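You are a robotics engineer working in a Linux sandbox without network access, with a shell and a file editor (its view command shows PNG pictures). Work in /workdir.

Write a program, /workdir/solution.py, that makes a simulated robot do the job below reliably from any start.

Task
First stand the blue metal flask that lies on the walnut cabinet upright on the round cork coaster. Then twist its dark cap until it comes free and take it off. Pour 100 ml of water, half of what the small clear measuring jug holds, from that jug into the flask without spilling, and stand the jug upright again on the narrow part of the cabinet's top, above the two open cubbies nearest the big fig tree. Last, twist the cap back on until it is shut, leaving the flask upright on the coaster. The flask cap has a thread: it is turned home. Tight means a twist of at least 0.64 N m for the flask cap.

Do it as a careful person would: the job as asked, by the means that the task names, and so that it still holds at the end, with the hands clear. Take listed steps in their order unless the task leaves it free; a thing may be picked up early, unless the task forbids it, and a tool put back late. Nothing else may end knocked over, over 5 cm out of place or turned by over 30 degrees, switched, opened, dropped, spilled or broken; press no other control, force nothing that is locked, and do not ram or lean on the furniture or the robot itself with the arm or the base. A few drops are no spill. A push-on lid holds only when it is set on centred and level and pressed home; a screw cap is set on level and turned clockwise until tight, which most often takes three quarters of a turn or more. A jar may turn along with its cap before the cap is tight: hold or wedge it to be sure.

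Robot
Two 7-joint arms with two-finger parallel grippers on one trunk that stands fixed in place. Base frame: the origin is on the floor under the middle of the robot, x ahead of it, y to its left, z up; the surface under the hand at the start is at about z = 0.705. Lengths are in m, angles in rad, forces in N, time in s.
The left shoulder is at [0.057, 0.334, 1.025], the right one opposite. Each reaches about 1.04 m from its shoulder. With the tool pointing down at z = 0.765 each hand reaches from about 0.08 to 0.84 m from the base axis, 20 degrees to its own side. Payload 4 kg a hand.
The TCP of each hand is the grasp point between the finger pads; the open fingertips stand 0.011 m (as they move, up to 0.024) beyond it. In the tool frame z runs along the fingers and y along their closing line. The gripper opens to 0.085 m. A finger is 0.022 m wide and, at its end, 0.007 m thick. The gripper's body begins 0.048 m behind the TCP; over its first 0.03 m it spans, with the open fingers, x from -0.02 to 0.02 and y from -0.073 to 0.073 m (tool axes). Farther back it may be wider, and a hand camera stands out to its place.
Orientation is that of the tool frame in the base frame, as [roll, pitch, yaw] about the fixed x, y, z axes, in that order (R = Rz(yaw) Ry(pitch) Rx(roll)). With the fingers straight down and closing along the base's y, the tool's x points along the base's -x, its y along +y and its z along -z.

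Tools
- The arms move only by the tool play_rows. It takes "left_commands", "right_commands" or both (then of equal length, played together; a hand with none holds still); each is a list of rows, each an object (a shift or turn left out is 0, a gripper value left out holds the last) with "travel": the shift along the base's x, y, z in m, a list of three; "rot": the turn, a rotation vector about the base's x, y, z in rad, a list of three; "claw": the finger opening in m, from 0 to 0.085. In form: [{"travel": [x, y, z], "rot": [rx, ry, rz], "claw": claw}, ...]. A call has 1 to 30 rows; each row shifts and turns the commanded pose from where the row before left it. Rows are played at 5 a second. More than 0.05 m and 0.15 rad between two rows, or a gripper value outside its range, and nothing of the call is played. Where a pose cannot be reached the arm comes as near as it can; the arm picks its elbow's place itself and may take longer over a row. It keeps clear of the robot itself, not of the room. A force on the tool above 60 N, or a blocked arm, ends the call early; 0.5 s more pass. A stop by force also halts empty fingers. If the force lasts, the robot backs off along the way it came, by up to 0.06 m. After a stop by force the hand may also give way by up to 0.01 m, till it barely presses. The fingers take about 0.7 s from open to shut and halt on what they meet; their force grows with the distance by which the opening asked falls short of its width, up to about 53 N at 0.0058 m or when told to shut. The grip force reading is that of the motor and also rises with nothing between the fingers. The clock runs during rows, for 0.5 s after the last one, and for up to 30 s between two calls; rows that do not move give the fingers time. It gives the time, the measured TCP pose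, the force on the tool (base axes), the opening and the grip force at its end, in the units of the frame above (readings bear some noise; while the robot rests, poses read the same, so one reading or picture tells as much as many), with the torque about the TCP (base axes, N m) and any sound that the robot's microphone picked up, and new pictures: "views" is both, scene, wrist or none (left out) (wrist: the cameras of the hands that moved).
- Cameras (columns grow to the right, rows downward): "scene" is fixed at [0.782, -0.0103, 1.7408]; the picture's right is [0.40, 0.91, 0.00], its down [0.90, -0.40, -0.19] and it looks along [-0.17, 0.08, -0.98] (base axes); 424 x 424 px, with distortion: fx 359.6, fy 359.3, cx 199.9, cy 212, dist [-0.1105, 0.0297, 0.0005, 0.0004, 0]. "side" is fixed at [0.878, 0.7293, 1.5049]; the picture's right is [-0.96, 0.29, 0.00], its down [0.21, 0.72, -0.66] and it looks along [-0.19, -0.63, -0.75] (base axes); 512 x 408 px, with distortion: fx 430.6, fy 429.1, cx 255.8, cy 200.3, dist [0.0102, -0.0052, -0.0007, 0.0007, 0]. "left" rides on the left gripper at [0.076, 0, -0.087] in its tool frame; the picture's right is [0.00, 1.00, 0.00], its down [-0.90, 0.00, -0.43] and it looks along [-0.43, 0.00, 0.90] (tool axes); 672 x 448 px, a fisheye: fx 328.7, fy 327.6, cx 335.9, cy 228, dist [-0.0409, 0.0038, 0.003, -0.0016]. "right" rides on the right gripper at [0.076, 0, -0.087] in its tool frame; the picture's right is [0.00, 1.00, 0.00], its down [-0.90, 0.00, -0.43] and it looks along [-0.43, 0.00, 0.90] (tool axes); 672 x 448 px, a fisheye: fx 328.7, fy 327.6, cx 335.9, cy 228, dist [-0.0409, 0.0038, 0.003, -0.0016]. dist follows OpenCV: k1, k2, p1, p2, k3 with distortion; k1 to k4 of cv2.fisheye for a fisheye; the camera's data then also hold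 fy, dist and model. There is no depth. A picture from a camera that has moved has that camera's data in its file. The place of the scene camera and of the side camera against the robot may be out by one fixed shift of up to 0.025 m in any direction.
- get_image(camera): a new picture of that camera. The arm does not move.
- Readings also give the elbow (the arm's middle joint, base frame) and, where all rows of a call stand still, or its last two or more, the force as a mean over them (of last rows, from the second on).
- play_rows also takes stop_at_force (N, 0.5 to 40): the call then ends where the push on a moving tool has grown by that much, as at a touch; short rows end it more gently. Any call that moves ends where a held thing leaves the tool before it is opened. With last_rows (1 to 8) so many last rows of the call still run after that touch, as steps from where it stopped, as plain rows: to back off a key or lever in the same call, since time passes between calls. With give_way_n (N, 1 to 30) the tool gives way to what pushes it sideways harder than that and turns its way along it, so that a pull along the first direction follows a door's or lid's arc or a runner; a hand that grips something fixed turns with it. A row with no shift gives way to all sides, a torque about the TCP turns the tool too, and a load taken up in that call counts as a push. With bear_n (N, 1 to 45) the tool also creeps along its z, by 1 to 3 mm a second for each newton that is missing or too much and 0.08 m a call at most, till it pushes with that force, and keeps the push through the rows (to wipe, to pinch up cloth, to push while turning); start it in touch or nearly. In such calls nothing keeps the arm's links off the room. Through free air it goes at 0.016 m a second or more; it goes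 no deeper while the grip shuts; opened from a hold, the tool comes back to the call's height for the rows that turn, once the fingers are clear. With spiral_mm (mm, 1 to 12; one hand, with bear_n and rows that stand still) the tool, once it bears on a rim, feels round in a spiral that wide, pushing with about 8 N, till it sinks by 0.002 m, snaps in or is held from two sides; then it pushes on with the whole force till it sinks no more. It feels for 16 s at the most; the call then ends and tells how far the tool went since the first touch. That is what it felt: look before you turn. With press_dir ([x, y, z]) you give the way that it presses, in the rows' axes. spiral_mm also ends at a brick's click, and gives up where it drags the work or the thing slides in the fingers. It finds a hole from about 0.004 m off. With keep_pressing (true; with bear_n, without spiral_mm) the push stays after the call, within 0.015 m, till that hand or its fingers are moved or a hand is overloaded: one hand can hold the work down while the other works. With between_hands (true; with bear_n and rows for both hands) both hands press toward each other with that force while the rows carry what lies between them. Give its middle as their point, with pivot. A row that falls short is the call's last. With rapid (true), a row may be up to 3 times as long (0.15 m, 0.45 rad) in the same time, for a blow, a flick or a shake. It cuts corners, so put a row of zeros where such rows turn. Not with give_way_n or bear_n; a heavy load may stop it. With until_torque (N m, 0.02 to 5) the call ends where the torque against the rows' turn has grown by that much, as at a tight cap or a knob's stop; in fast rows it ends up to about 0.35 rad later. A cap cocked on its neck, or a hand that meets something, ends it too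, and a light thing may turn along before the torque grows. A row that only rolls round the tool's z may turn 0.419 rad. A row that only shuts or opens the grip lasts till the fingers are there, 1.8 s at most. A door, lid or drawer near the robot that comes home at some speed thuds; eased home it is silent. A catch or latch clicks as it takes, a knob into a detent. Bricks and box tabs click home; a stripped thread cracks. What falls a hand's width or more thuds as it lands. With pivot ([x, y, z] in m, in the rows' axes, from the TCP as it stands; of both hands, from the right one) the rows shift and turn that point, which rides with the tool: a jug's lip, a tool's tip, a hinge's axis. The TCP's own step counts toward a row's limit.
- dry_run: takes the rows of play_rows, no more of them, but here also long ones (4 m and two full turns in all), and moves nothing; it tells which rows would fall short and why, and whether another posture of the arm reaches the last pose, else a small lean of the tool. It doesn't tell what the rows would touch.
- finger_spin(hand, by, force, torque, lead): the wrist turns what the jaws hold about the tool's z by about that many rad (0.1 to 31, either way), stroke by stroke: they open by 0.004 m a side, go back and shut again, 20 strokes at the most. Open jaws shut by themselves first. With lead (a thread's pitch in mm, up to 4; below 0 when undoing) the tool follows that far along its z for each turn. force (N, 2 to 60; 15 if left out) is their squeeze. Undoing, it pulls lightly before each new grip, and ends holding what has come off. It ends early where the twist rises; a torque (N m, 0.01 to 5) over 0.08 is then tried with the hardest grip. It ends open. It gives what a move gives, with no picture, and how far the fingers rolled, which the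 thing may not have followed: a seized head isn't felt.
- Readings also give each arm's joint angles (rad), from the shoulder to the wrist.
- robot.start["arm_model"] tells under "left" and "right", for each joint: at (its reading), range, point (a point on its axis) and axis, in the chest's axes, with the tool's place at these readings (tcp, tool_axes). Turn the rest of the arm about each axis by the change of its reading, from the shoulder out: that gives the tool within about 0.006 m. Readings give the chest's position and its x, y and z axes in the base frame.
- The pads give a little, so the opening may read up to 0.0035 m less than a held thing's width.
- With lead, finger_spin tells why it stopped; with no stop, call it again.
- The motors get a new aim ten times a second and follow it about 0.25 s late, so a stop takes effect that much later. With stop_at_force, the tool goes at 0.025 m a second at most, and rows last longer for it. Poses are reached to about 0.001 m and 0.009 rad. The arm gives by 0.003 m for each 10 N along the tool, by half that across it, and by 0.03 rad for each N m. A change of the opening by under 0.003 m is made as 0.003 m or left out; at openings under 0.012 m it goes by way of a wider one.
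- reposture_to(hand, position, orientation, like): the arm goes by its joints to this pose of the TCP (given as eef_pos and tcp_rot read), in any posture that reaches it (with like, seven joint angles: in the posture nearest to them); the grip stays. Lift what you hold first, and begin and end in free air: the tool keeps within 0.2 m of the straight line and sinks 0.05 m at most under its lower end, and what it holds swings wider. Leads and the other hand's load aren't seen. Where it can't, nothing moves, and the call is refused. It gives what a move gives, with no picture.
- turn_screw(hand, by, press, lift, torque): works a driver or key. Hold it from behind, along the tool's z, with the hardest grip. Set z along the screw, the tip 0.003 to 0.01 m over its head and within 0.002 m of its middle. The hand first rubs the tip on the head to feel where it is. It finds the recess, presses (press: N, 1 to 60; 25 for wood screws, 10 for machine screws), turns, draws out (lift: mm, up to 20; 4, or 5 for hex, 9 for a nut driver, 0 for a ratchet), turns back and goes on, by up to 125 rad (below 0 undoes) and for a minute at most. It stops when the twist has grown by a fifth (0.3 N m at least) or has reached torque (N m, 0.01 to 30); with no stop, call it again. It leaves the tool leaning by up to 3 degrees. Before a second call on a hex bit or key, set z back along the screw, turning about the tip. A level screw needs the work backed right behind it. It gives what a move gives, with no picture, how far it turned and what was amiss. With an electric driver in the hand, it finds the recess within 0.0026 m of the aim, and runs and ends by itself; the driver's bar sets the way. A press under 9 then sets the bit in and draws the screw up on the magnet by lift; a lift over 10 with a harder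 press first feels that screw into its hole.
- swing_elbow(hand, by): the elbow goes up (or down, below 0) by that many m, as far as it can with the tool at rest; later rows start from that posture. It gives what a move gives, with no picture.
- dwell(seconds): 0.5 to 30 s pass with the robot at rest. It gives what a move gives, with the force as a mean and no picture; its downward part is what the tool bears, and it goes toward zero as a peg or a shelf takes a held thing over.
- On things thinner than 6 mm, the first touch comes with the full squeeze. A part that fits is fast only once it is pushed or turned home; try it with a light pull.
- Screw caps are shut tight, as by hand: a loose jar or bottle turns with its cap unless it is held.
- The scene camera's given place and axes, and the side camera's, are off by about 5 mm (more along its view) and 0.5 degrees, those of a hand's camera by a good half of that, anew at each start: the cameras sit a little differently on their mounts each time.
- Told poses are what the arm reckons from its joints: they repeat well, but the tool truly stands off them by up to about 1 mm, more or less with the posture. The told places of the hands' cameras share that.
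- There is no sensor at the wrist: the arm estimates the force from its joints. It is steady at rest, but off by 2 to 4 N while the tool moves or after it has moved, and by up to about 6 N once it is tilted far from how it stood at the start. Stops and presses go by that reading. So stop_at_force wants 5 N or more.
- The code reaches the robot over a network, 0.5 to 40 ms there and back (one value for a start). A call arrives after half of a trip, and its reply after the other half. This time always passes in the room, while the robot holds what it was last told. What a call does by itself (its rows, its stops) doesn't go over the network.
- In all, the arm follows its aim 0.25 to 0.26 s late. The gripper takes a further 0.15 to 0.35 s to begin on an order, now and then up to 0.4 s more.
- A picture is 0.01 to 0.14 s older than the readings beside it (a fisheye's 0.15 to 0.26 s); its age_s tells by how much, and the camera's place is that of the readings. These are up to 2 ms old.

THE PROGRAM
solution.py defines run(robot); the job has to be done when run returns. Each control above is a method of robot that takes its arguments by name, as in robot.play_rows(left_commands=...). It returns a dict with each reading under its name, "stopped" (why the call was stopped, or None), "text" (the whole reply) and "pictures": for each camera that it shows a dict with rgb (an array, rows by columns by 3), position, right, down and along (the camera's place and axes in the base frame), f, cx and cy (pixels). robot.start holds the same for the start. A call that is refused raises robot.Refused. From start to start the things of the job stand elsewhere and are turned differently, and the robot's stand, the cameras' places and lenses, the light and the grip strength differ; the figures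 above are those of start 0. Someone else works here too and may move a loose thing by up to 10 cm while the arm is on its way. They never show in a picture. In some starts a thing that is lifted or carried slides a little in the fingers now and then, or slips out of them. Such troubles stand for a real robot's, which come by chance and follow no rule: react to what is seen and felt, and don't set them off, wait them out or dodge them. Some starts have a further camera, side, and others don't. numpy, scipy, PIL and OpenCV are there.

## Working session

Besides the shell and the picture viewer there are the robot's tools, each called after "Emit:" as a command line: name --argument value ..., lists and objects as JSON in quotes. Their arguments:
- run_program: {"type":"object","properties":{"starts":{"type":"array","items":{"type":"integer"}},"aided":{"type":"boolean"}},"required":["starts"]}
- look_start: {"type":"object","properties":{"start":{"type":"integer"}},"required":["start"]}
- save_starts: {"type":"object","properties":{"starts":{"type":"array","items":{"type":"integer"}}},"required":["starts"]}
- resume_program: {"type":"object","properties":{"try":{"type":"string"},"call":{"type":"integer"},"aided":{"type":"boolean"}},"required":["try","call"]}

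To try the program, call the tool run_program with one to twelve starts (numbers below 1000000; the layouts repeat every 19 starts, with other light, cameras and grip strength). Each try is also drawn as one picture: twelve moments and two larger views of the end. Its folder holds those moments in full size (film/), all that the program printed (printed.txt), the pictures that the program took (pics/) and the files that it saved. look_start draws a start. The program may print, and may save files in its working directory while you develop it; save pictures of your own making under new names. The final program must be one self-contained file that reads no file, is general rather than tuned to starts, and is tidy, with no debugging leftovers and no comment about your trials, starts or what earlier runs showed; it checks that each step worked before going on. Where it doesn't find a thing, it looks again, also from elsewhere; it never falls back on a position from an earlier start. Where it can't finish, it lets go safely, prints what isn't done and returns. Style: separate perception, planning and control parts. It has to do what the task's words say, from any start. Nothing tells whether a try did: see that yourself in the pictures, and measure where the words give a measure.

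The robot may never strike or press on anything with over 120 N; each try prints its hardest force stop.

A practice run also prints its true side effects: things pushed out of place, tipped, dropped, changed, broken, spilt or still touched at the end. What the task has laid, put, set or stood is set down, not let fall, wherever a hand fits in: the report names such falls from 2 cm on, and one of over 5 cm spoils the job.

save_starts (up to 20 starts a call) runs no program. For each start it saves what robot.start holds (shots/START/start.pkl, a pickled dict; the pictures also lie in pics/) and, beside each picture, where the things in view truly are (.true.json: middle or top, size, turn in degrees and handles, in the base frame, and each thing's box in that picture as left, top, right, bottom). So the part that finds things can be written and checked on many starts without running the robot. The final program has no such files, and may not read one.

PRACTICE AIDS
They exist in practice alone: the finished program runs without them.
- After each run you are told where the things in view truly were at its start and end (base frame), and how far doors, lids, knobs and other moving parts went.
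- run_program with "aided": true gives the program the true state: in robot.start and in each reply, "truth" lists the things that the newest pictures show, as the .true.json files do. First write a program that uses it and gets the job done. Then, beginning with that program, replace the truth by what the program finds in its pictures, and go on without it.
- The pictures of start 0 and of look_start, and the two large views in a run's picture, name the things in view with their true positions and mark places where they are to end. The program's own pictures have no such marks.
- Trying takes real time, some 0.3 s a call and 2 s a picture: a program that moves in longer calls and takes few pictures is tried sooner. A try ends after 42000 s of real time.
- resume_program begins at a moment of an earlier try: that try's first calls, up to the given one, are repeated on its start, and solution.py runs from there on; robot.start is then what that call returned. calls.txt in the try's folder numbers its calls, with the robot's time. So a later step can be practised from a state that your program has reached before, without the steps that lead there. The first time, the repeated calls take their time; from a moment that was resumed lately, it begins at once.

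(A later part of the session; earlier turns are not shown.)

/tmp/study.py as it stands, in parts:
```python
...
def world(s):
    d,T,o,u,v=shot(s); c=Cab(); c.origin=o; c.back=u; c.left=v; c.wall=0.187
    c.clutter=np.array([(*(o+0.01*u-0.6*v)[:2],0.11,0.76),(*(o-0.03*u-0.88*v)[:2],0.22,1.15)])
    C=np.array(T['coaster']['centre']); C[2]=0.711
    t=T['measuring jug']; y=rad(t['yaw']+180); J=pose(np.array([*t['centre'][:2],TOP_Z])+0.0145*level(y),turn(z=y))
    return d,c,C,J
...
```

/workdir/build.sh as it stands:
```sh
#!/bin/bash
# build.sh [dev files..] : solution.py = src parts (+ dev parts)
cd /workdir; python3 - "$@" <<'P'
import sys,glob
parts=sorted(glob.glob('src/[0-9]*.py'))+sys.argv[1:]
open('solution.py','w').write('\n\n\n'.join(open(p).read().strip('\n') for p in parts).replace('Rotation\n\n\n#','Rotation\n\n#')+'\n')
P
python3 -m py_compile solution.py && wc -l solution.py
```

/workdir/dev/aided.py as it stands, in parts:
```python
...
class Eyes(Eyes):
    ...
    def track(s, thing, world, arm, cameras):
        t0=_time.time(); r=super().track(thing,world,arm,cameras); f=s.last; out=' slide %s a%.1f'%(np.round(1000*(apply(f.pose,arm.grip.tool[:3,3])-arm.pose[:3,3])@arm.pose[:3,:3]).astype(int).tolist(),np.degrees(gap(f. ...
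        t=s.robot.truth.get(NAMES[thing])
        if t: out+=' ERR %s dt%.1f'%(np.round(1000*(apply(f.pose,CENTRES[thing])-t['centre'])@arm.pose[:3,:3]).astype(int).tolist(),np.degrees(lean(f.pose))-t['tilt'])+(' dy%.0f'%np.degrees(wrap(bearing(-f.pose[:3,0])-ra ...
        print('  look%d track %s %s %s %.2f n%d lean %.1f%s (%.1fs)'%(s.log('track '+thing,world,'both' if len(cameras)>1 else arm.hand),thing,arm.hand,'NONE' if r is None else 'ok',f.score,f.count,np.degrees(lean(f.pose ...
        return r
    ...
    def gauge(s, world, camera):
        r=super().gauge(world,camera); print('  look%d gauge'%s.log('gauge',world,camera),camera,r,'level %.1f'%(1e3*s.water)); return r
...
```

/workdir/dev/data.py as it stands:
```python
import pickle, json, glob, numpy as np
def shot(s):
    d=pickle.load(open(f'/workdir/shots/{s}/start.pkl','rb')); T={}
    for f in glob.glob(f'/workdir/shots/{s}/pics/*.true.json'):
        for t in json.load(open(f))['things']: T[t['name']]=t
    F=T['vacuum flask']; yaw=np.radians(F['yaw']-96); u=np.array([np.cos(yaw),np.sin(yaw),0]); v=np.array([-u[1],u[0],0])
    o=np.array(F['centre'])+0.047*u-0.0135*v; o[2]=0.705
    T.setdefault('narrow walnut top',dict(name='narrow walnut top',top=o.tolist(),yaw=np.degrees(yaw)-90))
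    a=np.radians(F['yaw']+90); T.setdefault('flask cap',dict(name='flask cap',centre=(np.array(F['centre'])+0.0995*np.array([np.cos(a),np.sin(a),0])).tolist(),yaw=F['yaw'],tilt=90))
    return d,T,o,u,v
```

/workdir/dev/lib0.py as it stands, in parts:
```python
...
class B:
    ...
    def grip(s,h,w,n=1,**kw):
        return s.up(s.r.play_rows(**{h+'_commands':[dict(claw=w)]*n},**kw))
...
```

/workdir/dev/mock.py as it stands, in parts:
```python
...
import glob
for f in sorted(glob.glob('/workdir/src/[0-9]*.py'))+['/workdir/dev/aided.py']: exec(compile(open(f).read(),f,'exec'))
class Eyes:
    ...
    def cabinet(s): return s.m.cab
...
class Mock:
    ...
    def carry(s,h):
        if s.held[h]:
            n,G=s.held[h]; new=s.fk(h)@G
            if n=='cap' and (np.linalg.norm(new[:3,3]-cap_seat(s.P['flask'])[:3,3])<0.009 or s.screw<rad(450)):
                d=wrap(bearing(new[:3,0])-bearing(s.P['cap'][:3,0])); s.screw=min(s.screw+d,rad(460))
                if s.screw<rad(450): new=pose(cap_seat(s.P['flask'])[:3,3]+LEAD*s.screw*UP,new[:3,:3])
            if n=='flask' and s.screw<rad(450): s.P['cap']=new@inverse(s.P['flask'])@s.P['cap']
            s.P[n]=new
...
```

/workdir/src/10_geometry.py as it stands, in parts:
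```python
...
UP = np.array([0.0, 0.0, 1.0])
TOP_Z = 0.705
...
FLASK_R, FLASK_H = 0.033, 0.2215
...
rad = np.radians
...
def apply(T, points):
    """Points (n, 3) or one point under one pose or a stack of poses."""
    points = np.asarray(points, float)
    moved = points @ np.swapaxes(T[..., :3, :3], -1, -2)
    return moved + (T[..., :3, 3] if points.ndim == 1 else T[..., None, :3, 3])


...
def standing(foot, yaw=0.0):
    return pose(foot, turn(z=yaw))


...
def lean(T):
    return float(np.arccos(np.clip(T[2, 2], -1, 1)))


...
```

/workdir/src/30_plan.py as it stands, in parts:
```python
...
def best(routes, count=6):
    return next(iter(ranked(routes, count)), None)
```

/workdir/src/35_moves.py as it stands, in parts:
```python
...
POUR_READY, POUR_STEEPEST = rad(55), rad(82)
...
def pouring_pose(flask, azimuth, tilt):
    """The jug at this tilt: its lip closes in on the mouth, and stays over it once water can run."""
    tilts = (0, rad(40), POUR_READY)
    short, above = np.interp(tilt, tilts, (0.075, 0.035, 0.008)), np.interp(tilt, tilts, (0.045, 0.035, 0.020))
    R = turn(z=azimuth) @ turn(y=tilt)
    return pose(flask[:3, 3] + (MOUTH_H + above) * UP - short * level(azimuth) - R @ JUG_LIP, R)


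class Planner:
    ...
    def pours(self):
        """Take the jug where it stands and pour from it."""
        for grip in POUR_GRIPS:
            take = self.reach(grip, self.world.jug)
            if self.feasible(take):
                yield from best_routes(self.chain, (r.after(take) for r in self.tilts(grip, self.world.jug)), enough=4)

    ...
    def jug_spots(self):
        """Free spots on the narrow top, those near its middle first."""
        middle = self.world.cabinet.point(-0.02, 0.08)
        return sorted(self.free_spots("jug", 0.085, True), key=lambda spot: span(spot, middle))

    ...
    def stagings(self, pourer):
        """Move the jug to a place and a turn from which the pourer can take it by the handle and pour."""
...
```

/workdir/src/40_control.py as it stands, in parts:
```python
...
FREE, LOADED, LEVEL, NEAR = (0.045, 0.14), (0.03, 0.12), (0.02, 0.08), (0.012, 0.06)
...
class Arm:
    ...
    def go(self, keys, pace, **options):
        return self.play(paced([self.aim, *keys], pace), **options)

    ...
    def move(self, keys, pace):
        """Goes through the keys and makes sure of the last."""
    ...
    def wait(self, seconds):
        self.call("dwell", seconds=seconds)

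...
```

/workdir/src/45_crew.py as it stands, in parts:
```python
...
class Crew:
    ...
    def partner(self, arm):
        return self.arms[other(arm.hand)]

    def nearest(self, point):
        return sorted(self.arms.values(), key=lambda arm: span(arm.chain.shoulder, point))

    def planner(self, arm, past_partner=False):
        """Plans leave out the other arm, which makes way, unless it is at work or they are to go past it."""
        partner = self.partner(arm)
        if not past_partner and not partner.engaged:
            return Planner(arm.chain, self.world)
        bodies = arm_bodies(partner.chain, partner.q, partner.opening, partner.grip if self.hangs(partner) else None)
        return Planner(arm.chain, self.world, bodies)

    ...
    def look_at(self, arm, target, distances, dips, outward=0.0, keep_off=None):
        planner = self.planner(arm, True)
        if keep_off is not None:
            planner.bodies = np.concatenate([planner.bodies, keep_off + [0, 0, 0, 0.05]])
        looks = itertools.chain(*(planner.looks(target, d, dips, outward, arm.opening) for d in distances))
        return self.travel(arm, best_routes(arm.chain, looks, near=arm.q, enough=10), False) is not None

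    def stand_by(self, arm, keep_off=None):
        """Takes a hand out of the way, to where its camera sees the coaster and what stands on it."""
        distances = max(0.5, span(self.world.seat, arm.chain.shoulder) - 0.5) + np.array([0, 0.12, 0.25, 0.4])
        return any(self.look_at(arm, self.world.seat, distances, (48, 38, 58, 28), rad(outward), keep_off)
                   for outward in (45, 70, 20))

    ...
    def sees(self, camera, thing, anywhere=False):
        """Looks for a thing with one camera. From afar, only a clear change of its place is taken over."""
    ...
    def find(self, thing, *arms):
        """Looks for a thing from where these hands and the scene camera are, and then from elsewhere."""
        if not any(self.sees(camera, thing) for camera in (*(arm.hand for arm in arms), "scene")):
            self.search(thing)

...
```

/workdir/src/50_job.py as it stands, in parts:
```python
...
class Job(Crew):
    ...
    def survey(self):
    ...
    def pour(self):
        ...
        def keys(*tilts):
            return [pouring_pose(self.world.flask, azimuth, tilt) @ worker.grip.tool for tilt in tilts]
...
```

```bash
cd /workdir && cat > dev/dump.py <<'E'
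# ---- development only: measure the fill by emptying the jug over the coaster ----
DUMP=True
class Job(Job):
    def levels(s):
        jug=s.world.jug[:3,3]
        for dist,dip,out in ((0.22,15,0),(0.22,28,0),(0.22,42,0),(0.28,62,0),(0.22,22,30),(0.22,22,-30)):
            for arm in s.nearest(jug):
                if s.look_at(arm,jug+0.04*UP,(dist,dist+0.06),(dip,),rad(out)):
                    w=s.eyes.water; s.sees(arm.hand,'jug'); print('  VIEW',dist,dip,out); s.eyes.gauge(s.world,arm.hand); s.eyes.water=w; break
    def glance(s): pass
    def watch_flask(s): pass
    def run(s):
        s.survey(); s.levels()
        F=s.world.flask; s.world.cabinet.clutter=np.vstack([s.world.cabinet.clutter,[(*apply(F,(0,0,z))[:2],0.036,TOP_Z+2*FLASK_R) for z in np.linspace(0.02,0.2,7)]])
        s.world.flask=standing(s.world.seat); s.world.capped=False
        arms=s.nearest(s.world.jug[:3,3]); s.worker=next((a for a in arms if best(s.planner(a).pours(),1)),None) or next(a for a in arms if best(s.planner(a).stagings(s.planner(a)),1))
        s.twister=s.partner(s.worker); s.stand_by(s.twister)
        while not s.pourings: s.pour()
    def tip(s,azimuth):
        if not DUMP: return super().tip(azimuth)
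        w=s.worker; keys=lambda *t:[pouring_pose(s.world.flask,azimuth,x)@w.grip.tool for x in t]
        w.move(keys(0,rad(20),rad(40),POUR_READY),LEVEL); s.pourings+=1
        w.go(keys(rad(70),rad(85),rad(100)),LEVEL); w.wait(2.5); print('  lean',np.degrees(lean(w.held))); s.track(w)
        w.go(keys(rad(85),rad(70),POUR_READY,rad(40),rad(20),0),LEVEL)
    def put_jug_away(s,arm):
        if not DUMP:
            s.track(arm); s.carry(arm,[arm.taken_from]+s.planner(arm).jug_spots(),'back'); s.find('jug',arm); s.levels()
    def wind_down(s): pass
E
./build.sh dev/aided.py dev/dump.py && export OMP_NUM_THREADS=1 && sed "s#+\['/workdir/dev/aided.py'\]#+['/workdir/dev/aided.py','/workdir/dev/dump.py']#" dev/mock.py > /tmp/mockd.py && python3 /tmp/mockd.py 0 1 2 3 4 5 2>&1 | cut -c1-600
```

```text
2323 solution.py
0 sim 100 real 6 repo 7  ['  VIEW 0.22 15 0', '  VIEW 0.22 28 0', '  VIEW 0.22 42 0', '  VIEW 0.28 62 0', '  VIEW 0.22 22 30', '  VIEW 0.22 22 -30', '  lean 100.00000000000084']
1 sim 102 real 6 repo 5  ['  VIEW 0.22 15 0', '  VIEW 0.22 28 0', '  VIEW 0.22 42 0', '  VIEW 0.28 62 0', '  VIEW 0.22 22 30', '  VIEW 0.22 22 -30', '  lean 99.99999999998006']
2 sim 48 real 2 repo 4  ['  VIEW 0.22 15 0', '  VIEW 0.22 28 0', '  VIEW 0.22 42 0', '  VIEW 0.28 62 0', '  VIEW 0.22 22 30', '  VIEW 0.22 22 -30', 'Traceback (most recent call last):', '  File "/tmp/mockd.py", line 86, in <module>', '    try: run(m)', '         ~~~^^^', '  File "/workdir/dev/aided.py", line 88, in run', '    try: _run(Spy(robot))', '         ~~~~^^^^^^^^^^^^', '  File "/workdir/src/50_job.py", line 416, in run', '    job.run()', '    ~~~~~~~^^', '  File "/workdir/dev/dump.py", line 16, in run', '    arms=s.nearest(s.world.jug[:3,3]); s.worker=next((a for a in arms if best(s.p
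3 sim 36 real 5 repo 0  ['  VIEW 0.22 15 0', '  VIEW 0.22 28 0', '  VIEW 0.22 42 0', '  VIEW 0.28 62 0', '  VIEW 0.22 22 30', '  VIEW 0.22 22 -30', 'Traceback (most recent call last):', '  File "/tmp/mockd.py", line 86, in <module>', '    try: run(m)', '         ~~~^^^', '  File "/workdir/dev/aided.py", line 88, in run', '    try: _run(Spy(robot))', '         ~~~~^^^^^^^^^^^^', '  File "/workdir/src/50_job.py", line 416, in run', '    job.run()', '    ~~~~~~~^^', '  File "/workdir/dev/dump.py", line 18, in run', '    while not s.pourings: s.pour()', '                          ~~~~~~^^', '  Fil
4 sim 28 real 1 repo 0  ['  VIEW 0.22 15 0', '  VIEW 0.22 28 0', '  VIEW 0.22 42 0', '  VIEW 0.28 62 0', '  VIEW 0.22 22 30', '  VIEW 0.22 22 -30', 'Traceback (most recent call last):', '  File "/tmp/mockd.py", line 86, in <module>', '    try: run(m)', '         ~~~^^^', '  File "/workdir/dev/aided.py", line 88, in run', '    try: _run(Spy(robot))', '         ~~~~^^^^^^^^^^^^', '  File "/workdir/src/50_job.py", line 416, in run', '    job.run()', '    ~~~~~~~^^', '  File "/workdir/dev/dump.py", line 16, in run', '    arms=s.nearest(s.world.jug[:3,3]); s.worker=next((a for a in arms if best(s.p
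5 sim 72 real 3 repo 0  ['  VIEW 0.22 15 0', '  VIEW 0.22 28 0', '  VIEW 0.22 42 0', '  VIEW 0.28 62 0', '  VIEW 0.22 22 30', '  VIEW 0.22 22 -30', '  lean 100.00000000000614']
```

```bash
cd /workdir && export OMP_NUM_THREADS=1 && (python3 /tmp/mockd.py 6 7 8 9 10 11 12 > /tmp/m1 2>&1 & python3 /tmp/mockd.py 13 14 15 16 17 18 > /tmp/m2 2>&1; wait; cat /tmp/m1 /tmp/m2 | sed -E "s/'  VIEW[^']*',//g" | cut -c1-100)
```

```text
6 sim 70 real 2 repo 0  [      '  lean 88.07589876813489']
7 sim 106 real 7 repo 2  [      '  lean 100.00000000003192']
8 sim 112 real 6 repo 6  [      '  lean 100.00000000000108']
9 sim 114 real 7 repo 6  [      '  lean 100.00000000000004']
10 sim 99 real 5 repo 2  [      '  lean 99.99999999996369']
11 sim 80 real 3 repo 4  [      '  lean 100.0000000000709']
12 sim 77 real 3 repo 4  [      '  lean 100.00000000000097']
13 sim 101 real 5 repo 2  [      '  lean 100.00000000000051']
14 sim 106 real 5 repo 3  [      '  lean 100.0000000000017']
15 sim 35 real 3 repo 0  [      'Traceback (most recent call last):', '  File "/tmp/mockd.py", line 
16 sim 71 real 3 repo 0  [      '  lean 100.00000000000092']
17 sim 104 real 6 repo 5  [      '  lean 100.00000000000237']
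18 sim 70 real 3 repo 0  [      '  lean 100.00000000000149']
```

Emit:
run_program --starts '[57,58,62,64,65,66,67,68,69,70,71,76]' --aided true

```text
start 57: the program ran to its end; ended at 140 s after 73 calls; force stops 0; side effects: spilled 199 ml or g; measuring jug is still touched; something was spilt; picture: runs/018_start57/film.png
truly, at the start (base frame, m): vacuum flask middle [0.763, 0.182, 0.738], turned 96.0 degrees; coaster middle [0.683, 0.012, 0.708], turned -175.0 degrees; measuring jug middle [0.743, -0.153, 0.777], turned 179.0 degrees; narrow walnut top top [0.81, 0.168, 0.705], turned -90.0 degrees; flask cap middle [0.664, 0.172, 0.738], turned 96.0 degrees
truly, at the end (base frame, m): vacuum flask middle [0.763, 0.182, 0.738], turned 96.0 degrees; coaster middle [0.686, 0.007, 0.708], turned -175.0 degrees; measuring jug middle [0.761, -0.127, 0.887], turned -60.0 degrees; narrow walnut top top [0.81, 0.168, 0.705], turned -90.0 degrees; dark cloth middle [0.804, -0.403, 0.721], its own corners [[0.783, -0.383, 0.706], [0.733, -0.44, 0.721], [0.861, -0.51, 0.706], [0.863, -0.363, 0.706]], 37% lying open; flask cap middle [0.664, 0.172, 0.738], turned 96.0 degrees
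 ERR [0, 0, 0] a1 (3.4s)
  look26 gauge right 196.06267971202212 level 30.0
  #58 t106.2 play r n13 [0.6905, -0.2975, 0.7918] o0.0320 F[-1.8, 0.4, -0.1] M[-0.26, 0.36, 0.02] q[0.26, 1.2, -0.38, 1.69, -1.19, -1.44, 0.36] | lag[0, 0, 0] jug[0.752, -0.243, 0.778] y-131 t0
  #59 t107.3 play r n1 [0.6908, -0.2972, 0.792] o0.0096 F[1.0, 1.9, 0.0] M[-0.33, 0.32, -0.21] q[0.26, 1.2, -0.38, 1.68, -1.2, -1.44, 0.36] | lag[0, 0, 0] jug[0.752, -0.244, 0.778] y-131 t0
  #60 t108.8 play r n5 [0.6859, -0.2975, 0.822] o0.0096 F[-0.2, 1.6, -3.2] M[-0.23, 0.68, -0.42] q[0.26, 1.13, -0.39, 1.72, -1.23, -1.44, 0.39] | lag[0, 0, 0] HELD jug d[0, 0, 1] dt0 dy3 | jug[0.747, -0.244, 0.807] y-131 t0
  look27 track jug right ok 0.52 n220 lean 0.2 slide [1, -1, 5] a1.6 ERR [-1, -1, 1] dt0.2 dy-1 (6.6s)
  #64 t113.4 play l n6 [0.6368, 0.1061, 1.0229] o0.0852 F[-4.0, 2.5, 2.3] M[0.14, -0.22, 0.45] q[-0.68, 0.87, -1.05, 1.76, -0.83, 0.38, 1.88] | lag[0, 0, 1] jug[0.747, -0.245, 0.807] y-131 t0
  #65 t118.9 play r n24 [0.7927, -0.2026, 0.9015] o0.0100 F[-1.9, -1.6, -0.7] M[-0.37, 0.13, -0.03] q[-0.43, 1.04, -0.64, 1.74, 0.52, -0.56, 0.24] | lag[0, -1, 0] HELD jug d[0, 1, -1] dt0 dy1 | jug[0.761, -0.128, 0.886] y-59 t1
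  #66 t122.9 play r n17 [0.7464, -0.123, 1.0379] o0.0100 F[-1.5, -1.1, -1.3] M[-0.28, 0.5, -0.09] q[0.29, 0.64, -0.07, 1.96, -0.16, -0.85, 1.07] | lag[-1, -1, 0] HELD jug d[0, 1, -1] dt0 dy1 | jug[0.738, -0.089, 0.964] y-59 t55
  #67 t126.6 play r n15 [0.6899, -0.0224, 1.1084] o0.0100 F[-1.6, -1.0, 0.9] M[-0.26, 0.61, -0.02] q[0.78, 0.65, 0.17, 1.97, -0.52, -1.13, 1.85] | lag[0, -1, 0] HELD jug d[0, 1, -1] dt0 dy-4 | coaster[0.686, 0.007, 0.708] y-175 t0 jug[0.713, -0.043, 1.032] y115 t101
  #68 t129.6 dwel r n0 [0.6897, -0.0221, 1.1083] o0.0096 F[-1.6, -1.1, 0.7] M[-0.23, 0.57, 0.0] q[0.78, 0.65, 0.17, 1.97, -0.52, -1.13, 1.85] | HELD jug d[1, 1, -1] dt0 dy-4 | jug[0.712, -0.042, 1.032] y115 t100
  lean 100.11697047348432
  look28 track jug right ok 0.55 n205 lean 100.1 slide [0, 0, 1] a0.6 ERR [0, -1, 1] dt0.1 dy1 (27.3s)
  #72 t138.9 play r n30 [0.7904, -0.2008, 0.9172] o0.0096 F[-0.8, -1.0, 1.0] M[-0.4, 0.29, 0.1] q[-0.35, 0.96, -0.54, 1.77, 0.45, -0.61, 0.28] | lag[-1, -1, 1] HELD jug d[0, 1, 0] dt0 dy0 | jug[0.761, -0.127, 0.894] y-60 t6
  #73 t139.8 play r n2 [0.7917, -0.2025, 0.9018] o0.0096 F[-1.6, -1.8, 0.0] M[-0.4, 0.17, 0.11] q[-0.4, 1.02, -0.6, 1.74, 0.51, -0.58, 0.21] | lag[-1, 0, 1] HELD jug d[0, 0, -1] dt0 dy0 | jug[0.761, -0.127, 0.887] y-60 t0
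real 815 s

start 58: the program ran to its end; ended at 139 s after 72 calls; force stops 0; side effects: spilled 199 ml or g; measuring jug is still touched; something was spilt; picture: runs/018_start58/film.png
truly, at the start (base frame, m): vacuum flask middle [0.863, 0.082, 0.738], turned 96.0 degrees; coaster middle [0.844, -0.075, 0.708], turned 179.0 degrees; measuring jug middle [0.822, -0.241, 0.777], turned -17.0 degrees; narrow walnut top top [0.91, 0.068, 0.705], turned -90.0 degrees; flask cap middle [0.764, 0.072, 0.738], turned 96.0 degrees
truly, at the end (base frame, m): vacuum flask middle [0.863, 0.082, 0.738], turned 96.0 degrees; coaster middle [0.844, -0.075, 0.708], turned 179.0 degrees; measuring jug middle [0.856, -0.236, 0.886], turned -84.0 degrees; narrow walnut top top [0.91, 0.068, 0.705], turned -90.0 degrees; dark cloth middle [0.904, -0.503, 0.721], its own corners [[0.883, -0.483, 0.706], [0.833, -0.54, 0.721], [0.961, -0.61, 0.706], [0.963, -0.463, 0.706]], 37% lying open; flask cap middle [0.764, 0.072, 0.738], turned 96.0 degrees
truly, parts that move: carry strap turns from 0 (shut) to 170 (open) degrees: 0 at the start, 0 to 0 on the way, 0 at the end
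k 0.56 n169 d0.29 at [0.761, -0.384, 0.705] moved [1, 0, 0] a2 ERR [1, 0, 0] a1 (2.4s)
  look26 gauge right 187.1530390171267 level 28.8
  #57 t106.5 play r n13 [0.7512, -0.4788, 0.792] o0.0319 F[-1.2, -2.3, 2.6] M[0.3, 0.17, 0.2] q[-1.02, 1.61, -1.14, 1.85, 0.06, -0.84, 1.29] | lag[0, 0, 0] jug[0.761, -0.396, 0.777] y-92 t0
  #58 t107.8 play r n1 [0.751, -0.4783, 0.7918] o0.0097 F[-1.3, -0.8, 2.0] M[0.16, 0.0, 0.24] q[-1.02, 1.61, -1.14, 1.85, 0.06, -0.83, 1.29] | lag[0, 0, 0] jug[0.761, -0.398, 0.778] y-92 t0
  #59 t109.3 play r n5 [0.7466, -0.4782, 0.8225] o0.0097 F[-0.3, -1.8, -3.2] M[0.06, -0.07, 0.16] q[-1.02, 1.53, -1.15, 1.9, -0.0, -0.84, 1.28] | lag[0, 0, 0] HELD jug d[0, 0, 1] dt0 dy0 | jug[0.757, -0.398, 0.808] y-92 t0
  look27 track jug right ok 0.51 n300 lean 0.2 slide [1, 0, 1] a0.2 ERR [1, 0, 0] dt0.2 dy-1 (5.6s)
  #63 t114.0 play l n6 [0.7709, 0.0484, 1.0675] o0.0853 F[-1.1, -0.4, -0.7] M[0.09, -0.01, 0.18] q[-0.44, 1.27, -1.55, 1.16, 0.69, 0.65, 0.66] | lag[1, -1, -1] jug[0.756, -0.398, 0.807] y-92 t0
  #64 t118.1 play r n18 [0.8577, -0.3162, 0.8997] o0.0097 F[1.1, -0.9, -2.3] M[-0.07, 0.09, -0.05] q[-0.62, 1.36, -1.18, 1.61, -0.31, -0.75, 1.33] | lag[0, 1, 0] HELD jug d[0, 0, 0] dt0 dy0 | jug[0.857, -0.235, 0.885] y-85 t0
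  #65 t122.0 play r n17 [0.8487, -0.2271, 1.0371] o0.0097 F[1.7, -1.0, -2.7] M[0.13, 0.11, 0.13] q[-0.14, 0.96, -0.84, 1.56, -0.7, -1.09, 1.97] | lag[-1, 0, 0] HELD jug d[0, 1, 1] dt0 dy0 | jug[0.853, -0.192, 0.963] y-85 t55
  #66 t125.5 play r n15 [0.8396, -0.1114, 1.1082] o0.0097 F[0.6, -2.3, 0.4] M[0.32, 0.21, 0.25] q[0.26, 0.96, -0.57, 1.37, -0.76, -1.3, 2.63] | lag[0, 0, 0] HELD jug d[0, 1, 0] dt0 dy0 | jug[0.849, -0.139, 1.032] y96 t100
  #67 t128.6 dwel r n0 [0.8393, -0.1119, 1.1082] o0.0097 F[0.5, -2.9, 0.1] M[0.3, 0.09, 0.31] q[0.26, 0.96, -0.57, 1.38, -0.76, -1.3, 2.62] | HELD jug d[0, 1, 0] dt0 dy0 | jug[0.848, -0.139, 1.032] y95 t100
  lean 99.88294147586043
  look28 track jug right ok 0.53 n179 lean 100.0 slide [0, 1, 0] a0.8 ERR [0, 0, 1] dt-0.0 dy2 (24.1s)
  #71 t137.7 play r n30 [0.857, -0.3132, 0.9155] o0.0097 F[0.1, -0.7, 0.8] M[0.0, 0.32, 0.12] q[-0.59, 1.29, -1.15, 1.61, -0.38, -0.76, 1.4] | lag[-1, 0, 0] HELD jug d[0, -1, -1] dt0 dy0 | jug[0.856, -0.234, 0.894] y-85 t5
  #72 t138.6 play r n2 [0.8578, -0.3165, 0.9003] o0.0097 F[0.0, -0.7, 0.2] M[0.06, 0.13, 0.07] q[-0.63, 1.35, -1.18, 1.6, -0.34, -0.71, 1.34] | lag[0, -1, 0] HELD jug d[0, -1, -1] dt0 dy0 | jug[0.856, -0.236, 0.886] y-84 t1
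real 702 s

start 62: the program ran to its end; ended at 97 s after 52 calls; force stops 0; side effects: spilled 199 ml or g; measuring jug is still touched; something was spilt; picture: runs/018_start62/film.png
truly, at the start (base frame, m): vacuum flask middle [0.813, 0.182, 0.738], turned 96.0 degrees; coaster middle [0.864, 0.033, 0.708], turned 110.0 degrees; measuring jug middle [0.803, -0.155, 0.777], turned 75.0 degrees; narrow walnut top top [0.86, 0.168, 0.705], turned -90.0 degrees; flask cap middle [0.714, 0.172, 0.738], turned 96.0 degrees
truly, at the end (base frame, m): vacuum flask middle [0.813, 0.182, 0.738], turned 96.0 degrees; coaster middle [0.861, 0.039, 0.708], turned 110.0 degrees; measuring jug middle [0.765, 0.167, 0.879], turned 125.0 degrees; narrow walnut top top [0.86, 0.168, 0.705], turned -90.0 degrees; flask cap middle [0.714, 0.172, 0.738], turned 96.0 degrees
| lag[0, 0, -1] jug[0.803, -0.155, 0.778] y75 t0
  #37 t59.1 play r n5 [0.808, -0.0737, 0.8206] o0.0097 F[-1.4, -4.0, -0.9] M[0.86, 0.12, 0.32] q[0.38, 1.34, -0.46, 1.35, -0.74, -1.34, 0.7] | lag[0, 0, 0] HELD jug d[1, 1, 2] dt0 dy-2 | jug[0.798, -0.155, 0.808] y75 t0
  look23 track jug right ok 0.53 n209 lean 0.9 slide [1, 0, 4] a1.8 ERR [0, -1, 0] dt0.9 dy1 (5.3s)
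  #41 t67.2 play l n24 [0.6741, 0.2918, 1.2061] o0.0853 F[-0.5, 2.5, 1.6] M[0.32, 0.04, 0.01] q[-0.46, 0.45, -0.09, 1.35, -1.14, 1.25, 1.68] | lag[-1, 0, 0] jug[0.798, -0.155, 0.807] y75 t0
  #42 t73.9 play r n30 [0.6699, 0.1559, 0.8974] o0.0097 F[-3.8, -2.8, 0.9] M[0.33, 0.54, -0.02] q[0.44, 1.12, -0.55, 1.7, -0.3, -1.12, 0.63] | lag[0, 0, -1] HELD jug d[-1, 0, -1] dt0 dy0 | jug[0.715, 0.088, 0.884] y117 t1
  #43 t75.6 play r n5 [0.7122, 0.2264, 0.8973] o0.0097 F[-3.6, -3.9, 0.5] M[0.27, 0.53, 0.19] q[0.46, 1.19, -0.53, 1.42, -0.17, -0.84, 0.63] | lag[-1, 0, -1] HELD jug d[-1, 0, -1] dt0 dy0 | jug[0.766, 0.165, 0.884] y125 t1
  #44 t79.6 play r n17 [0.765, 0.152, 1.0345] o0.0097 F[-4.4, -3.0, 1.0] M[-0.05, 0.57, -0.2] q[-0.01, 1.22, -1.1, 1.43, 0.06, -0.53, 0.03] | lag[1, -1, -1] HELD jug d[-3, 1, -1] dt0 dy-2 | jug[0.792, 0.129, 0.959] y123 t55
  #45 t80.5 play r n2 [0.7635, 0.1548, 1.036] o0.0097 F[-3.2, -2.5, 1.4] M[0.04, 0.52, -0.2] q[-0.01, 1.22, -1.1, 1.42, 0.05, -0.53, 0.03] | lag[-1, 2, 0] HELD jug d[-3, 1, -1] dt0 dy-2 | jug[0.79, 0.132, 0.96] y123 t55
  #46 t84.1 play r n15 [0.8304, 0.0595, 1.1089] o0.0097 F[-4.9, -1.5, 3.3] M[-0.25, 0.51, -0.37] q[-0.23, 1.44, -1.54, 1.3, 0.05, -0.27, -0.3] | lag[0, 0, 1] HELD jug d[-3, 0, 0] dt0 dy5 | coaster[0.861, 0.039, 0.708] y110 t0 jug[0.821, 0.088, 1.032] y-49 t100
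  #47 t87.1 dwel r n0 [0.8304, 0.06, 1.1086] o0.0097 F[-4.1, -1.2, 3.6] M[-0.28, 0.5, -0.35] q[-0.23, 1.44, -1.53, 1.3, 0.04, -0.27, -0.3] | HELD jug d[-3, 0, -1] dt0 dy4 | jug[0.82, 0.088, 1.032] y-48 t100
  lean 99.9358026228311
  look24 track jug right ok 0.45 n175 lean 100.0 slide [-4, 0, 1] a2.0 ERR [-1, 1, 3] dt0.0 dy-10 (23.0s)
  #51 t96.2 play r n30 [0.7133, 0.2254, 0.918] o0.0097 F[-2.9, -3.0, 4.3] M[0.03, 0.55, 0.09] q[0.46, 1.13, -0.51, 1.42, -0.21, -0.77, 0.53] | lag[-1, 1, 0] HELD jug d[-6, 0, 1] dt0 dy-1 | jug[0.766, 0.166, 0.887] y124 t6
  #52 t97.1 play r n2 [0.7113, 0.2285, 0.9026] o0.0097 F[-2.7, -2.2, 4.4] M[-0.01, 0.7, 0.04] q[0.51, 1.14, -0.45, 1.41, -0.24, -0.78, 0.59] | lag[-1, 2, 0] HELD jug d[-7, 0, 0] dt0 dy0 | jug[0.765, 0.167, 0.879] y125 t1
real 642 s

start 64: the program ran to its end; ended at 148 s after 74 calls; force stops 0; side effects: spilled 199 ml or g; measuring jug is still touched; something was spilt; picture: runs/018_start64/film.png
truly, at the start (base frame, m): vacuum flask middle [0.813, 0.182, 0.738], turned 96.0 degrees; coaster middle [0.749, 0.016, 0.708], turned 96.0 degrees; measuring jug middle [0.903, -0.149, 0.777], turned 71.0 degrees; narrow walnut top top [0.86, 0.168, 0.705], turned -90.0 degrees; flask cap middle [0.714, 0.172, 0.738], turned 96.0 degrees
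truly, at the end (base frame, m): vacuum flask middle [0.813, 0.182, 0.738], turned 96.0 degrees; coaster middle [0.747, 0.019, 0.708], turned 96.0 degrees; measuring jug middle [0.643, 0.14, 0.886], turned 128.0 degrees; narrow walnut top top [0.86, 0.168, 0.705], turned -90.0 degrees; flask cap middle [0.714, 0.172, 0.738], turned 96.0 degrees
, 1.46, -2.5] | lag[1, -1, 0] jug[0.719, -0.275, 0.777] y69 t0
  #59 t108.2 play r n1 [0.7384, -0.1945, 0.7921] o0.0096 F[-3.6, -2.4, 1.3] M[0.01, -0.25, -0.17] q[0.12, 1.28, -0.63, 1.71, 2.4, 1.47, -2.5] | lag[1, -1, 0] jug[0.719, -0.273, 0.778] y69 t0
  #60 t109.7 play r n5 [0.7331, -0.1934, 0.8217] o0.0096 F[-2.2, -1.9, -3.8] M[0.33, -0.56, -0.31] q[0.11, 1.22, -0.66, 1.76, 2.36, 1.46, -2.48] | lag[0, 0, 0] HELD jug d[0, 0, 2] dt0 dy-2 | jug[0.714, -0.272, 0.806] y69 t1
  look27 track jug right ok 0.52 n225 lean 0.1 slide [0, 0, 6] a0.2 ERR [0, 0, 5] dt-0.9 dy2 (6.5s)
  #64 t114.4 play l n5 [0.6706, 0.3211, 1.2059] o0.0851 F[-0.2, 3.2, -3.1] M[-0.57, -0.29, 0.08] q[-0.76, 1.1, -1.57, 0.69, 0.15, 1.56, 1.17] | lag[-1, 0, 0] jug[0.714, -0.273, 0.807] y69 t1
  #65 t121.7 play r n30 [0.6485, 0.0284, 1.0753] o0.0099 F[-1.8, -1.7, -2.7] M[0.26, 0.07, -0.42] q[0.12, 0.72, -1.01, 1.83, 2.16, 1.06, -1.99] | lag[0, 0, 1] HELD jug d[0, 0, -4] dt0 dy-2 | jug[0.676, -0.048, 1.06] y102 t1
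  #66 t126.4 play r n21 [0.5838, 0.1961, 0.9033] o0.0099 F[-0.6, -0.8, -2.6] M[0.02, 0.44, -0.4] q[0.28, 1.18, -0.99, 1.81, 2.74, 1.07, -2.07] | lag[0, 0, 1] HELD jug d[-1, 0, -4] dt0 dy-2 | jug[0.641, 0.139, 0.887] y127 t1
  #67 t131.0 play r n17 [0.643, 0.1244, 1.038] o0.0099 F[-1.0, 1.2, -3.4] M[-0.08, 0.27, -0.59] q[-0.24, 1.3, -1.47, 1.76, 2.72, 0.52, -2.44] | lag[0, 0, 0] HELD jug d[-1, 0, -5] dt0 dy-3 | jug[0.67, 0.103, 0.963] y126 t55
  #68 t134.5 play r n15 [0.7166, 0.0346, 1.1077] o0.0096 F[-1.7, -1.0, 0.2] M[-0.28, 0.32, -0.31] q[-0.43, 1.56, -1.73, 1.59, 2.41, 0.17, -2.54] | lag[0, -1, 0] HELD jug d[0, 0, -4] dt0 dy11 | coaster[0.747, 0.019, 0.708] y96 t0 jug[0.704, 0.062, 1.031] y-41 t100
  #69 t137.6 dwel r n0 [0.7162, 0.0351, 1.1076] o0.0096 F[-1.9, -0.9, -0.1] M[-0.26, 0.3, -0.33] q[-0.43, 1.56, -1.73, 1.59, 2.41, 0.17, -2.54] | HELD jug d[-1, 0, -4] dt0 dy11 | jug[0.704, 0.063, 1.031] y-41 t100
  lean 99.86648624771318
  look28 track jug right ok 0.35 n194 lean 99.9 slide [0, 0, -3] a0.8 ERR [0, 0, 0] dt-0.1 dy-8 (17.3s)
  #73 t146.6 play r n30 [0.5871, 0.1954, 0.9162] o0.0096 F[-0.9, -0.9, 0.1] M[0.1, 0.2, -0.35] q[0.19, 1.25, -1.14, 1.81, 2.76, 1.06, -2.0] | lag[-1, 1, 0] HELD jug d[0, 0, 0] dt0 dy-1 | jug[0.644, 0.14, 0.893] y128 t6
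  #74 t147.5 play r n2 [0.5855, 0.1974, 0.901] o0.0096 F[-1.7, -0.9, -0.4] M[-0.05, 0.31, -0.44] q[0.24, 1.26, -1.09, 1.81, 2.78, 1.11, -1.97] | lag[-1, 0, 0] HELD jug d[0, 0, -1] dt0 dy-1 | jug[0.643, 0.14, 0.886] y128 t1
real 765 s

start 65: the program ran to its end; ended at 159 s after 76 calls; force stops 0; side effects: spilled 189 ml or g; spilled 10 ml, which were soaked up; measuring jug is still touched; something was spilt; picture: runs/018_start65/film.png
truly, at the start (base frame, m): vacuum flask middle [0.763, 0.182, 0.738], turned 96.0 degrees; coaster middle [0.742, -0.064, 0.708], turned 119.0 degrees; measuring jug middle [0.928, -0.123, 0.777], turned 52.0 degrees; narrow walnut top top [0.81, 0.169, 0.705], turned -90.0 degrees; flask cap middle [0.664, 0.173, 0.738], turned 96.0 degrees
truly, at the end (base frame, m): vacuum flask middle [0.763, 0.182, 0.738], turned 96.0 degrees; coaster middle [0.742, -0.063, 0.708], turned 119.0 degrees; measuring jug middle [0.679, 0.086, 0.879], turned 112.0 degrees; narrow walnut top top [0.81, 0.169, 0.705], turned -90.0 degrees; flask cap middle [0.664, 0.173, 0.738], turned 96.0 degrees
 M[-0.06, 0.38, 0.08] q[0.33, 1.17, -0.37, 1.88, -0.89, -1.4, 0.36] | lag[0, 0, 0] jug[0.665, -0.271, 0.777] y69 t0
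  #61 t122.1 play r n1 [0.6828, -0.1919, 0.7916] o0.0097 F[0.8, -0.2, 3.1] M[-0.09, 0.24, 0.14] q[0.33, 1.17, -0.37, 1.88, -0.88, -1.4, 0.36] | lag[-1, 0, 0] jug[0.665, -0.271, 0.778] y69 t0
  #62 t123.6 play r n5 [0.6785, -0.1913, 0.8214] o0.0097 F[2.5, 1.4, -3.2] M[0.22, 0.1, -0.05] q[0.32, 1.1, -0.4, 1.92, -0.9, -1.4, 0.39] | lag[0, 0, -1] HELD jug d[1, 0, 2] dt0 dy-1 | jug[0.661, -0.27, 0.807] y70 t0
  look27 track jug right ok 0.47 n234 lean 0.5 slide [1, 0, 6] a0.4 ERR [0, 0, 4] dt0.5 dy1 (6.4s)
  #66 t128.1 play l n5 [0.5805, 0.263, 1.152] o0.0850 F[0.6, 0.3, -0.3] M[-0.03, 0.23, -0.15] q[-0.76, 0.47, -0.4, 1.73, -1.24, 1.28, 2.12] | lag[-1, 0, 0] jug[0.661, -0.27, 0.806] y69 t1
  #67 t134.7 play r n30 [0.6522, 0.039, 1.0719] o0.0101 F[2.1, -0.6, -3.5] M[0.4, -0.06, 0.34] q[0.4, 0.63, -0.65, 1.74, -1.14, -1.0, 1.05] | lag[0, 0, -1] HELD jug d[-1, 0, -3] dt0 dy-2 | jug[0.672, -0.039, 1.057] y96 t0
  #68 t138.8 play r n18 [0.6396, 0.1565, 0.9007] o0.0101 F[1.5, 0.1, -3.2] M[0.41, -0.04, 0.56] q[0.52, 1.03, -0.62, 1.69, -0.69, -1.08, 0.82] | lag[0, 0, -1] HELD jug d[-1, 0, -4] dt0 dy-2 | jug[0.677, 0.085, 0.886] y110 t0
  #69 t142.8 play r n17 [0.6741, 0.071, 1.037] o0.0101 F[1.4, 0.6, -2.6] M[0.13, 0.13, 0.32] q[-0.15, 1.01, -1.13, 1.86, -0.25, -0.79, 0.09] | lag[1, -1, 0] HELD jug d[0, 0, -3] dt0 dy-3 | jug[0.695, 0.042, 0.963] y108 t55
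  #70 t146.4 play r n15 [0.7168, -0.0364, 1.1061] o0.0097 F[1.9, 1.4, 1.2] M[-0.17, 0.04, 0.24] q[-0.53, 1.42, -1.58, 1.86, -0.0, -0.6, -0.28] | lag[0, -1, -1] HELD jug d[0, -1, -4] dt0 dy9 | coaster[0.742, -0.063, 0.708] y119 t0 jug[0.714, -0.007, 1.03] y-59 t100
  #71 t149.4 dwel r n0 [0.7166, -0.0361, 1.1063] o0.0097 F[1.9, 1.1, 1.5] M[-0.2, 0.05, 0.26] q[-0.52, 1.42, -1.57, 1.86, -0.0, -0.6, -0.28] | HELD jug d[0, 0, -4] dt0 dy9 |
  lean 99.97554566712458
  look28 track jug right ok 0.48 n195 lean 99.9 slide [0, 0, 1] a1.2 ERR [0, 1, 3] dt-0.1 dy-3 (25.1s)
  #75 t158.4 play r n30 [0.6406, 0.1535, 0.9159] o0.0097 F[2.4, 1.5, 1.6] M[-0.06, 0.42, 0.25] q[0.45, 1.01, -0.65, 1.72, -0.62, -1.03, 0.72] | lag[1, 0, -1] HELD jug d[-6, 0, 0] dt0 dy0 | jug[0.679, 0.085, 0.887] y112 t6
  #76 t159.4 play r n2 [0.639, 0.1564, 0.9002] o0.0097 F[0.8, 1.9, 2.1] M[-0.05, 0.39, 0.14] q[0.51, 1.03, -0.6, 1.7, -0.65, -1.06, 0.78] | lag[0, 0, -1] HELD jug d[-6, -1, 0] dt0 dy0 | jug[0.679, 0.086, 0.879] y112 t1
real 734 s

start 66: the program ran to its end; ended at 153 s after 77 calls; force stops 0; side effects: spilled 199 ml or g; measuring jug is still touched; something was spilt; picture: runs/018_start66/film.png
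truly, at the start (base frame, m): vacuum flask middle [0.813, 0.082, 0.738], turned 96.0 degrees; coaster middle [0.916, -0.034, 0.708], turned 85.0 degrees; measuring jug middle [0.854, -0.18, 0.777], turned 13.0 degrees; narrow walnut top top [0.86, 0.068, 0.705], turned -90.0 degrees; flask cap middle [0.714, 0.072, 0.738], turned 96.0 degrees
truly, at the end (base frame, m): vacuum flask middle [0.813, 0.082, 0.738], turned 96.0 degrees; coaster middle [0.916, -0.035, 0.708], turned 85.0 degrees; measuring jug middle [0.934, -0.194, 0.886], turned -83.0 degrees; narrow walnut top top [0.86, 0.068, 0.705], turned -90.0 degrees; dark cloth middle [0.854, -0.503, 0.721], its own corners [[0.833, -0.483, 0.706], [0.783, -0.54, 0.721], [0.911, -0.61, 0.706], [0.913, -0.463, 0.706]], 37% lying open; flask cap middle [0.714, 0.072, 0.738], turned 96.0 degrees
3 n168 d0.27 at [0.715, -0.383, 0.705] moved [0, 0, 0] a3 ERR [1, 0, 0] a3 (2.6s)
  look26 gauge right 185.36116847931245 level 28.6
  #62 t118.4 play r n13 [0.6985, -0.4767, 0.791] o0.0320 F[-2.3, -4.3, -0.2] M[-0.05, -0.06, 0.5] q[-1.07, 1.74, -1.03, 2.01, 0.4, -1.14, 1.17] | lag[0, 0, 0]
  #63 t119.8 play r n1 [0.6984, -0.4767, 0.791] o0.0096 F[-0.9, -3.7, 0.3] M[-0.09, 0.02, 0.51] q[-1.07, 1.74, -1.03, 2.01, 0.4, -1.14, 1.17] | lag[0, 0, 0] jug[0.713, -0.397, 0.778] y-94 t0
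  #64 t121.3 play r n5 [0.6926, -0.4772, 0.821] o0.0096 F[-1.9, -3.4, -4.2] M[-0.36, 0.15, 0.51] q[-1.08, 1.67, -1.07, 2.07, 0.32, -1.16, 1.19] | lag[0, -1, 0] HELD jug d[0, 0, 0] dt0 dy2 | jug[0.707, -0.398, 0.807] y-94 t0
  look27 track jug right ok 0.49 n297 lean 0.4 slide [1, 1, 2] a0.3 ERR [0, 1, 2] dt-0.6 dy-2 (6.0s)
  #68 t125.8 play l n6 [0.8538, 0.0508, 1.0228] o0.0851 F[-0.9, 0.7, 0.7] M[-0.03, -0.45, -0.2] q[-0.3, 1.35, -1.47, 0.87, 0.61, 0.68, 0.81] | lag[1, 0, 0] jug[0.708, -0.398, 0.807] y-94 t1
  #69 t131.9 play r n24 [0.9374, -0.2747, 0.8999] o0.0096 F[-0.8, -3.7, -3.7] M[-0.39, 0.26, 0.57] q[-0.48, 1.53, -1.23, 1.32, -0.01, -0.69, 1.24] | lag[0, -1, 1] HELD jug d[-9, -1, -1] dt1 dy2 | jug[0.934, -0.194, 0.878] y-81 t2
  #70 t135.9 play r n17 [0.9266, -0.1853, 1.0359] o0.0096 F[-1.1, -3.4, -4.5] M[-0.21, -0.04, 0.53] q[-0.12, 1.11, -0.81, 1.32, -0.41, -0.88, 1.91] | lag[0, 0, 0] HELD jug d[-8, -2, -1] dt0 dy4 | jug[0.929, -0.155, 0.957] y-79 t55
  #71 t139.5 play r n15 [0.913, -0.0722, 1.1073] o0.0096 F[-0.7, -3.9, -3.3] M[-0.11, -0.17, 0.48] q[0.23, 1.02, -0.52, 1.17, -0.62, -0.95, 2.62] | lag[0, 0, 0] HELD jug d[-7, -1, -1] dt0 dy-11 | coaster[0.916, -0.035, 0.708] y85 t0 jug[0.923, -0.105, 1.031] y86 t100
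  #72 t142.5 dwel r n0 [0.913, -0.0724, 1.1073] o0.0096 F[-0.7, -3.8, -3.2] M[-0.11, -0.16, 0.46] q[0.23, 1.02, -0.52, 1.17, -0.62, -0.95, 2.62] | HELD jug d[-7, -1, -1] dt0 dy-11 |
  lean 99.75701091886602
  look28 track jug right ok 0.61 n182 lean 99.8 slide [-7, -1, 2] a3.1 ERR [-1, 0, 1] dt-0.2 dy2 (14.2s)
  #76 t152.4 play r n30 [0.9364, -0.2714, 0.9224] o0.0096 F[-0.7, -3.2, -1.3] M[-0.12, 0.02, 0.62] q[-0.42, 1.41, -1.13, 1.33, -0.17, -0.74, 1.28] | lag[0, 1, 1] HELD jug d[0, 1, -1] dt0 dy0 | jug[0.935, -0.193, 0.894] y-83 t5
  #77 t153.3 play r n2 [0.9369, -0.2747, 0.9068] o0.0096 F[0.2, -2.4, 0.2] M[-0.28, 0.29, 0.36] q[-0.45, 1.46, -1.16, 1.32, -0.13, -0.7, 1.22] | lag[0, 1, 0] HELD jug d[0, 1, -2] dt0 dy0 | jug[0.934, -0.194, 0.886] y-83 t1
real 894 s

start 67: the program ran to its end; ended at 152 s after 77 calls; force stops 0; side effects: spilled 200 ml or g; measuring jug is still touched; something was spilt; picture: runs/018_start67/film.png
truly, at the start (base frame, m): vacuum flask middle [0.813, 0.132, 0.738], turned 96.0 degrees; coaster middle [0.957, -0.002, 0.708], turned 113.0 degrees; measuring jug middle [0.892, -0.175, 0.777], turned 21.0 degrees; narrow walnut top top [0.86, 0.118, 0.705], turned -90.0 degrees; flask cap middle [0.714, 0.122, 0.738], turned 96.0 degrees
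truly, at the end (base frame, m): vacuum flask middle [0.813, 0.132, 0.738], turned 96.0 degrees; coaster middle [0.957, -0.002, 0.708], turned 113.0 degrees; measuring jug middle [0.947, -0.16, 0.884], turned -93.0 degrees; narrow walnut top top [0.86, 0.118, 0.705], turned -90.0 degrees; dark cloth middle [0.854, -0.453, 0.721], its own corners [[0.833, -0.433, 0.706], [0.783, -0.49, 0.721], [0.911, -0.56, 0.706], [0.913, -0.413, 0.706]], 37% lying open; flask cap middle [0.714, 0.122, 0.738], turned 96.0 degrees
-1.27, 1.24] | lag[0, 0, 0]
  look25 locate jug right ok 0.52 n167 d0.28 at [0.714, -0.339, 0.705] moved [-1, -1, 0] a2 ERR [1, -1, 0] a2 (2.9s)
  look26 gauge right 200.84476467323097 level 30.6
  #62 t117.7 play r n13 [0.7035, -0.4331, 0.7909] o0.0319 F[1.3, -0.7, -0.5] M[0.28, -0.14, 0.21] q[-1.0, 1.74, -1.03, 2.02, 0.4, -1.15, 1.17] | lag[0, 0, 0]
  #63 t119.0 play r n1 [0.7035, -0.433, 0.7911] o0.0096 F[0.5, -1.1, -0.4] M[0.37, -0.09, 0.25] q[-1.0, 1.74, -1.02, 2.02, 0.4, -1.15, 1.17] | lag[0, 0, 0] jug[0.713, -0.352, 0.778] y-91 t0
  #64 t120.5 play r n5 [0.698, -0.4334, 0.8208] o0.0096 F[0.9, -1.8, -5.8] M[0.01, -0.27, 0.33] q[-1.0, 1.68, -1.06, 2.08, 0.33, -1.18, 1.19] | lag[0, 0, 0] HELD jug d[0, 0, 0] dt0 dy2 | jug[0.708, -0.353, 0.807] y-91 t0
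  look27 track jug right ok 0.44 n295 lean 0.3 slide [1, 1, -1] a1.1 ERR [1, 1, -2] dt0.3 dy-1 (6.1s)
  #68 t125.0 play l n6 [0.8316, 0.1571, 1.1299] o0.0853 F[-3.9, -1.3, -0.2] M[0.14, -0.18, 0.51] q[-0.48, 1.22, -1.61, 0.88, 0.64, 0.87, 0.74] | lag[1, -1, 0] jug[0.708, -0.353, 0.806] y-91 t0
  #69 t130.8 play r n23 [0.9362, -0.2396, 0.8995] o0.0096 F[1.7, -0.2, -5.6] M[-0.04, -0.32, 0.25] q[-0.31, 1.55, -1.25, 1.28, -0.12, -1.0, 1.28] | lag[0, 0, 1] HELD jug d[-1, -1, 1] dt0 dy0 | jug[0.947, -0.159, 0.885] y-92 t1
  #70 t134.7 play r n17 [0.9402, -0.1507, 1.0358] o0.0096 F[0.1, -2.0, -5.6] M[0.1, -0.44, 0.46] q[0.03, 1.25, -0.96, 1.09, -0.53, -1.11, 2.16] | lag[-1, 0, 1] HELD jug d[0, -1, 2] dt0 dy1 | jug[0.95, -0.115, 0.962] y-92 t55
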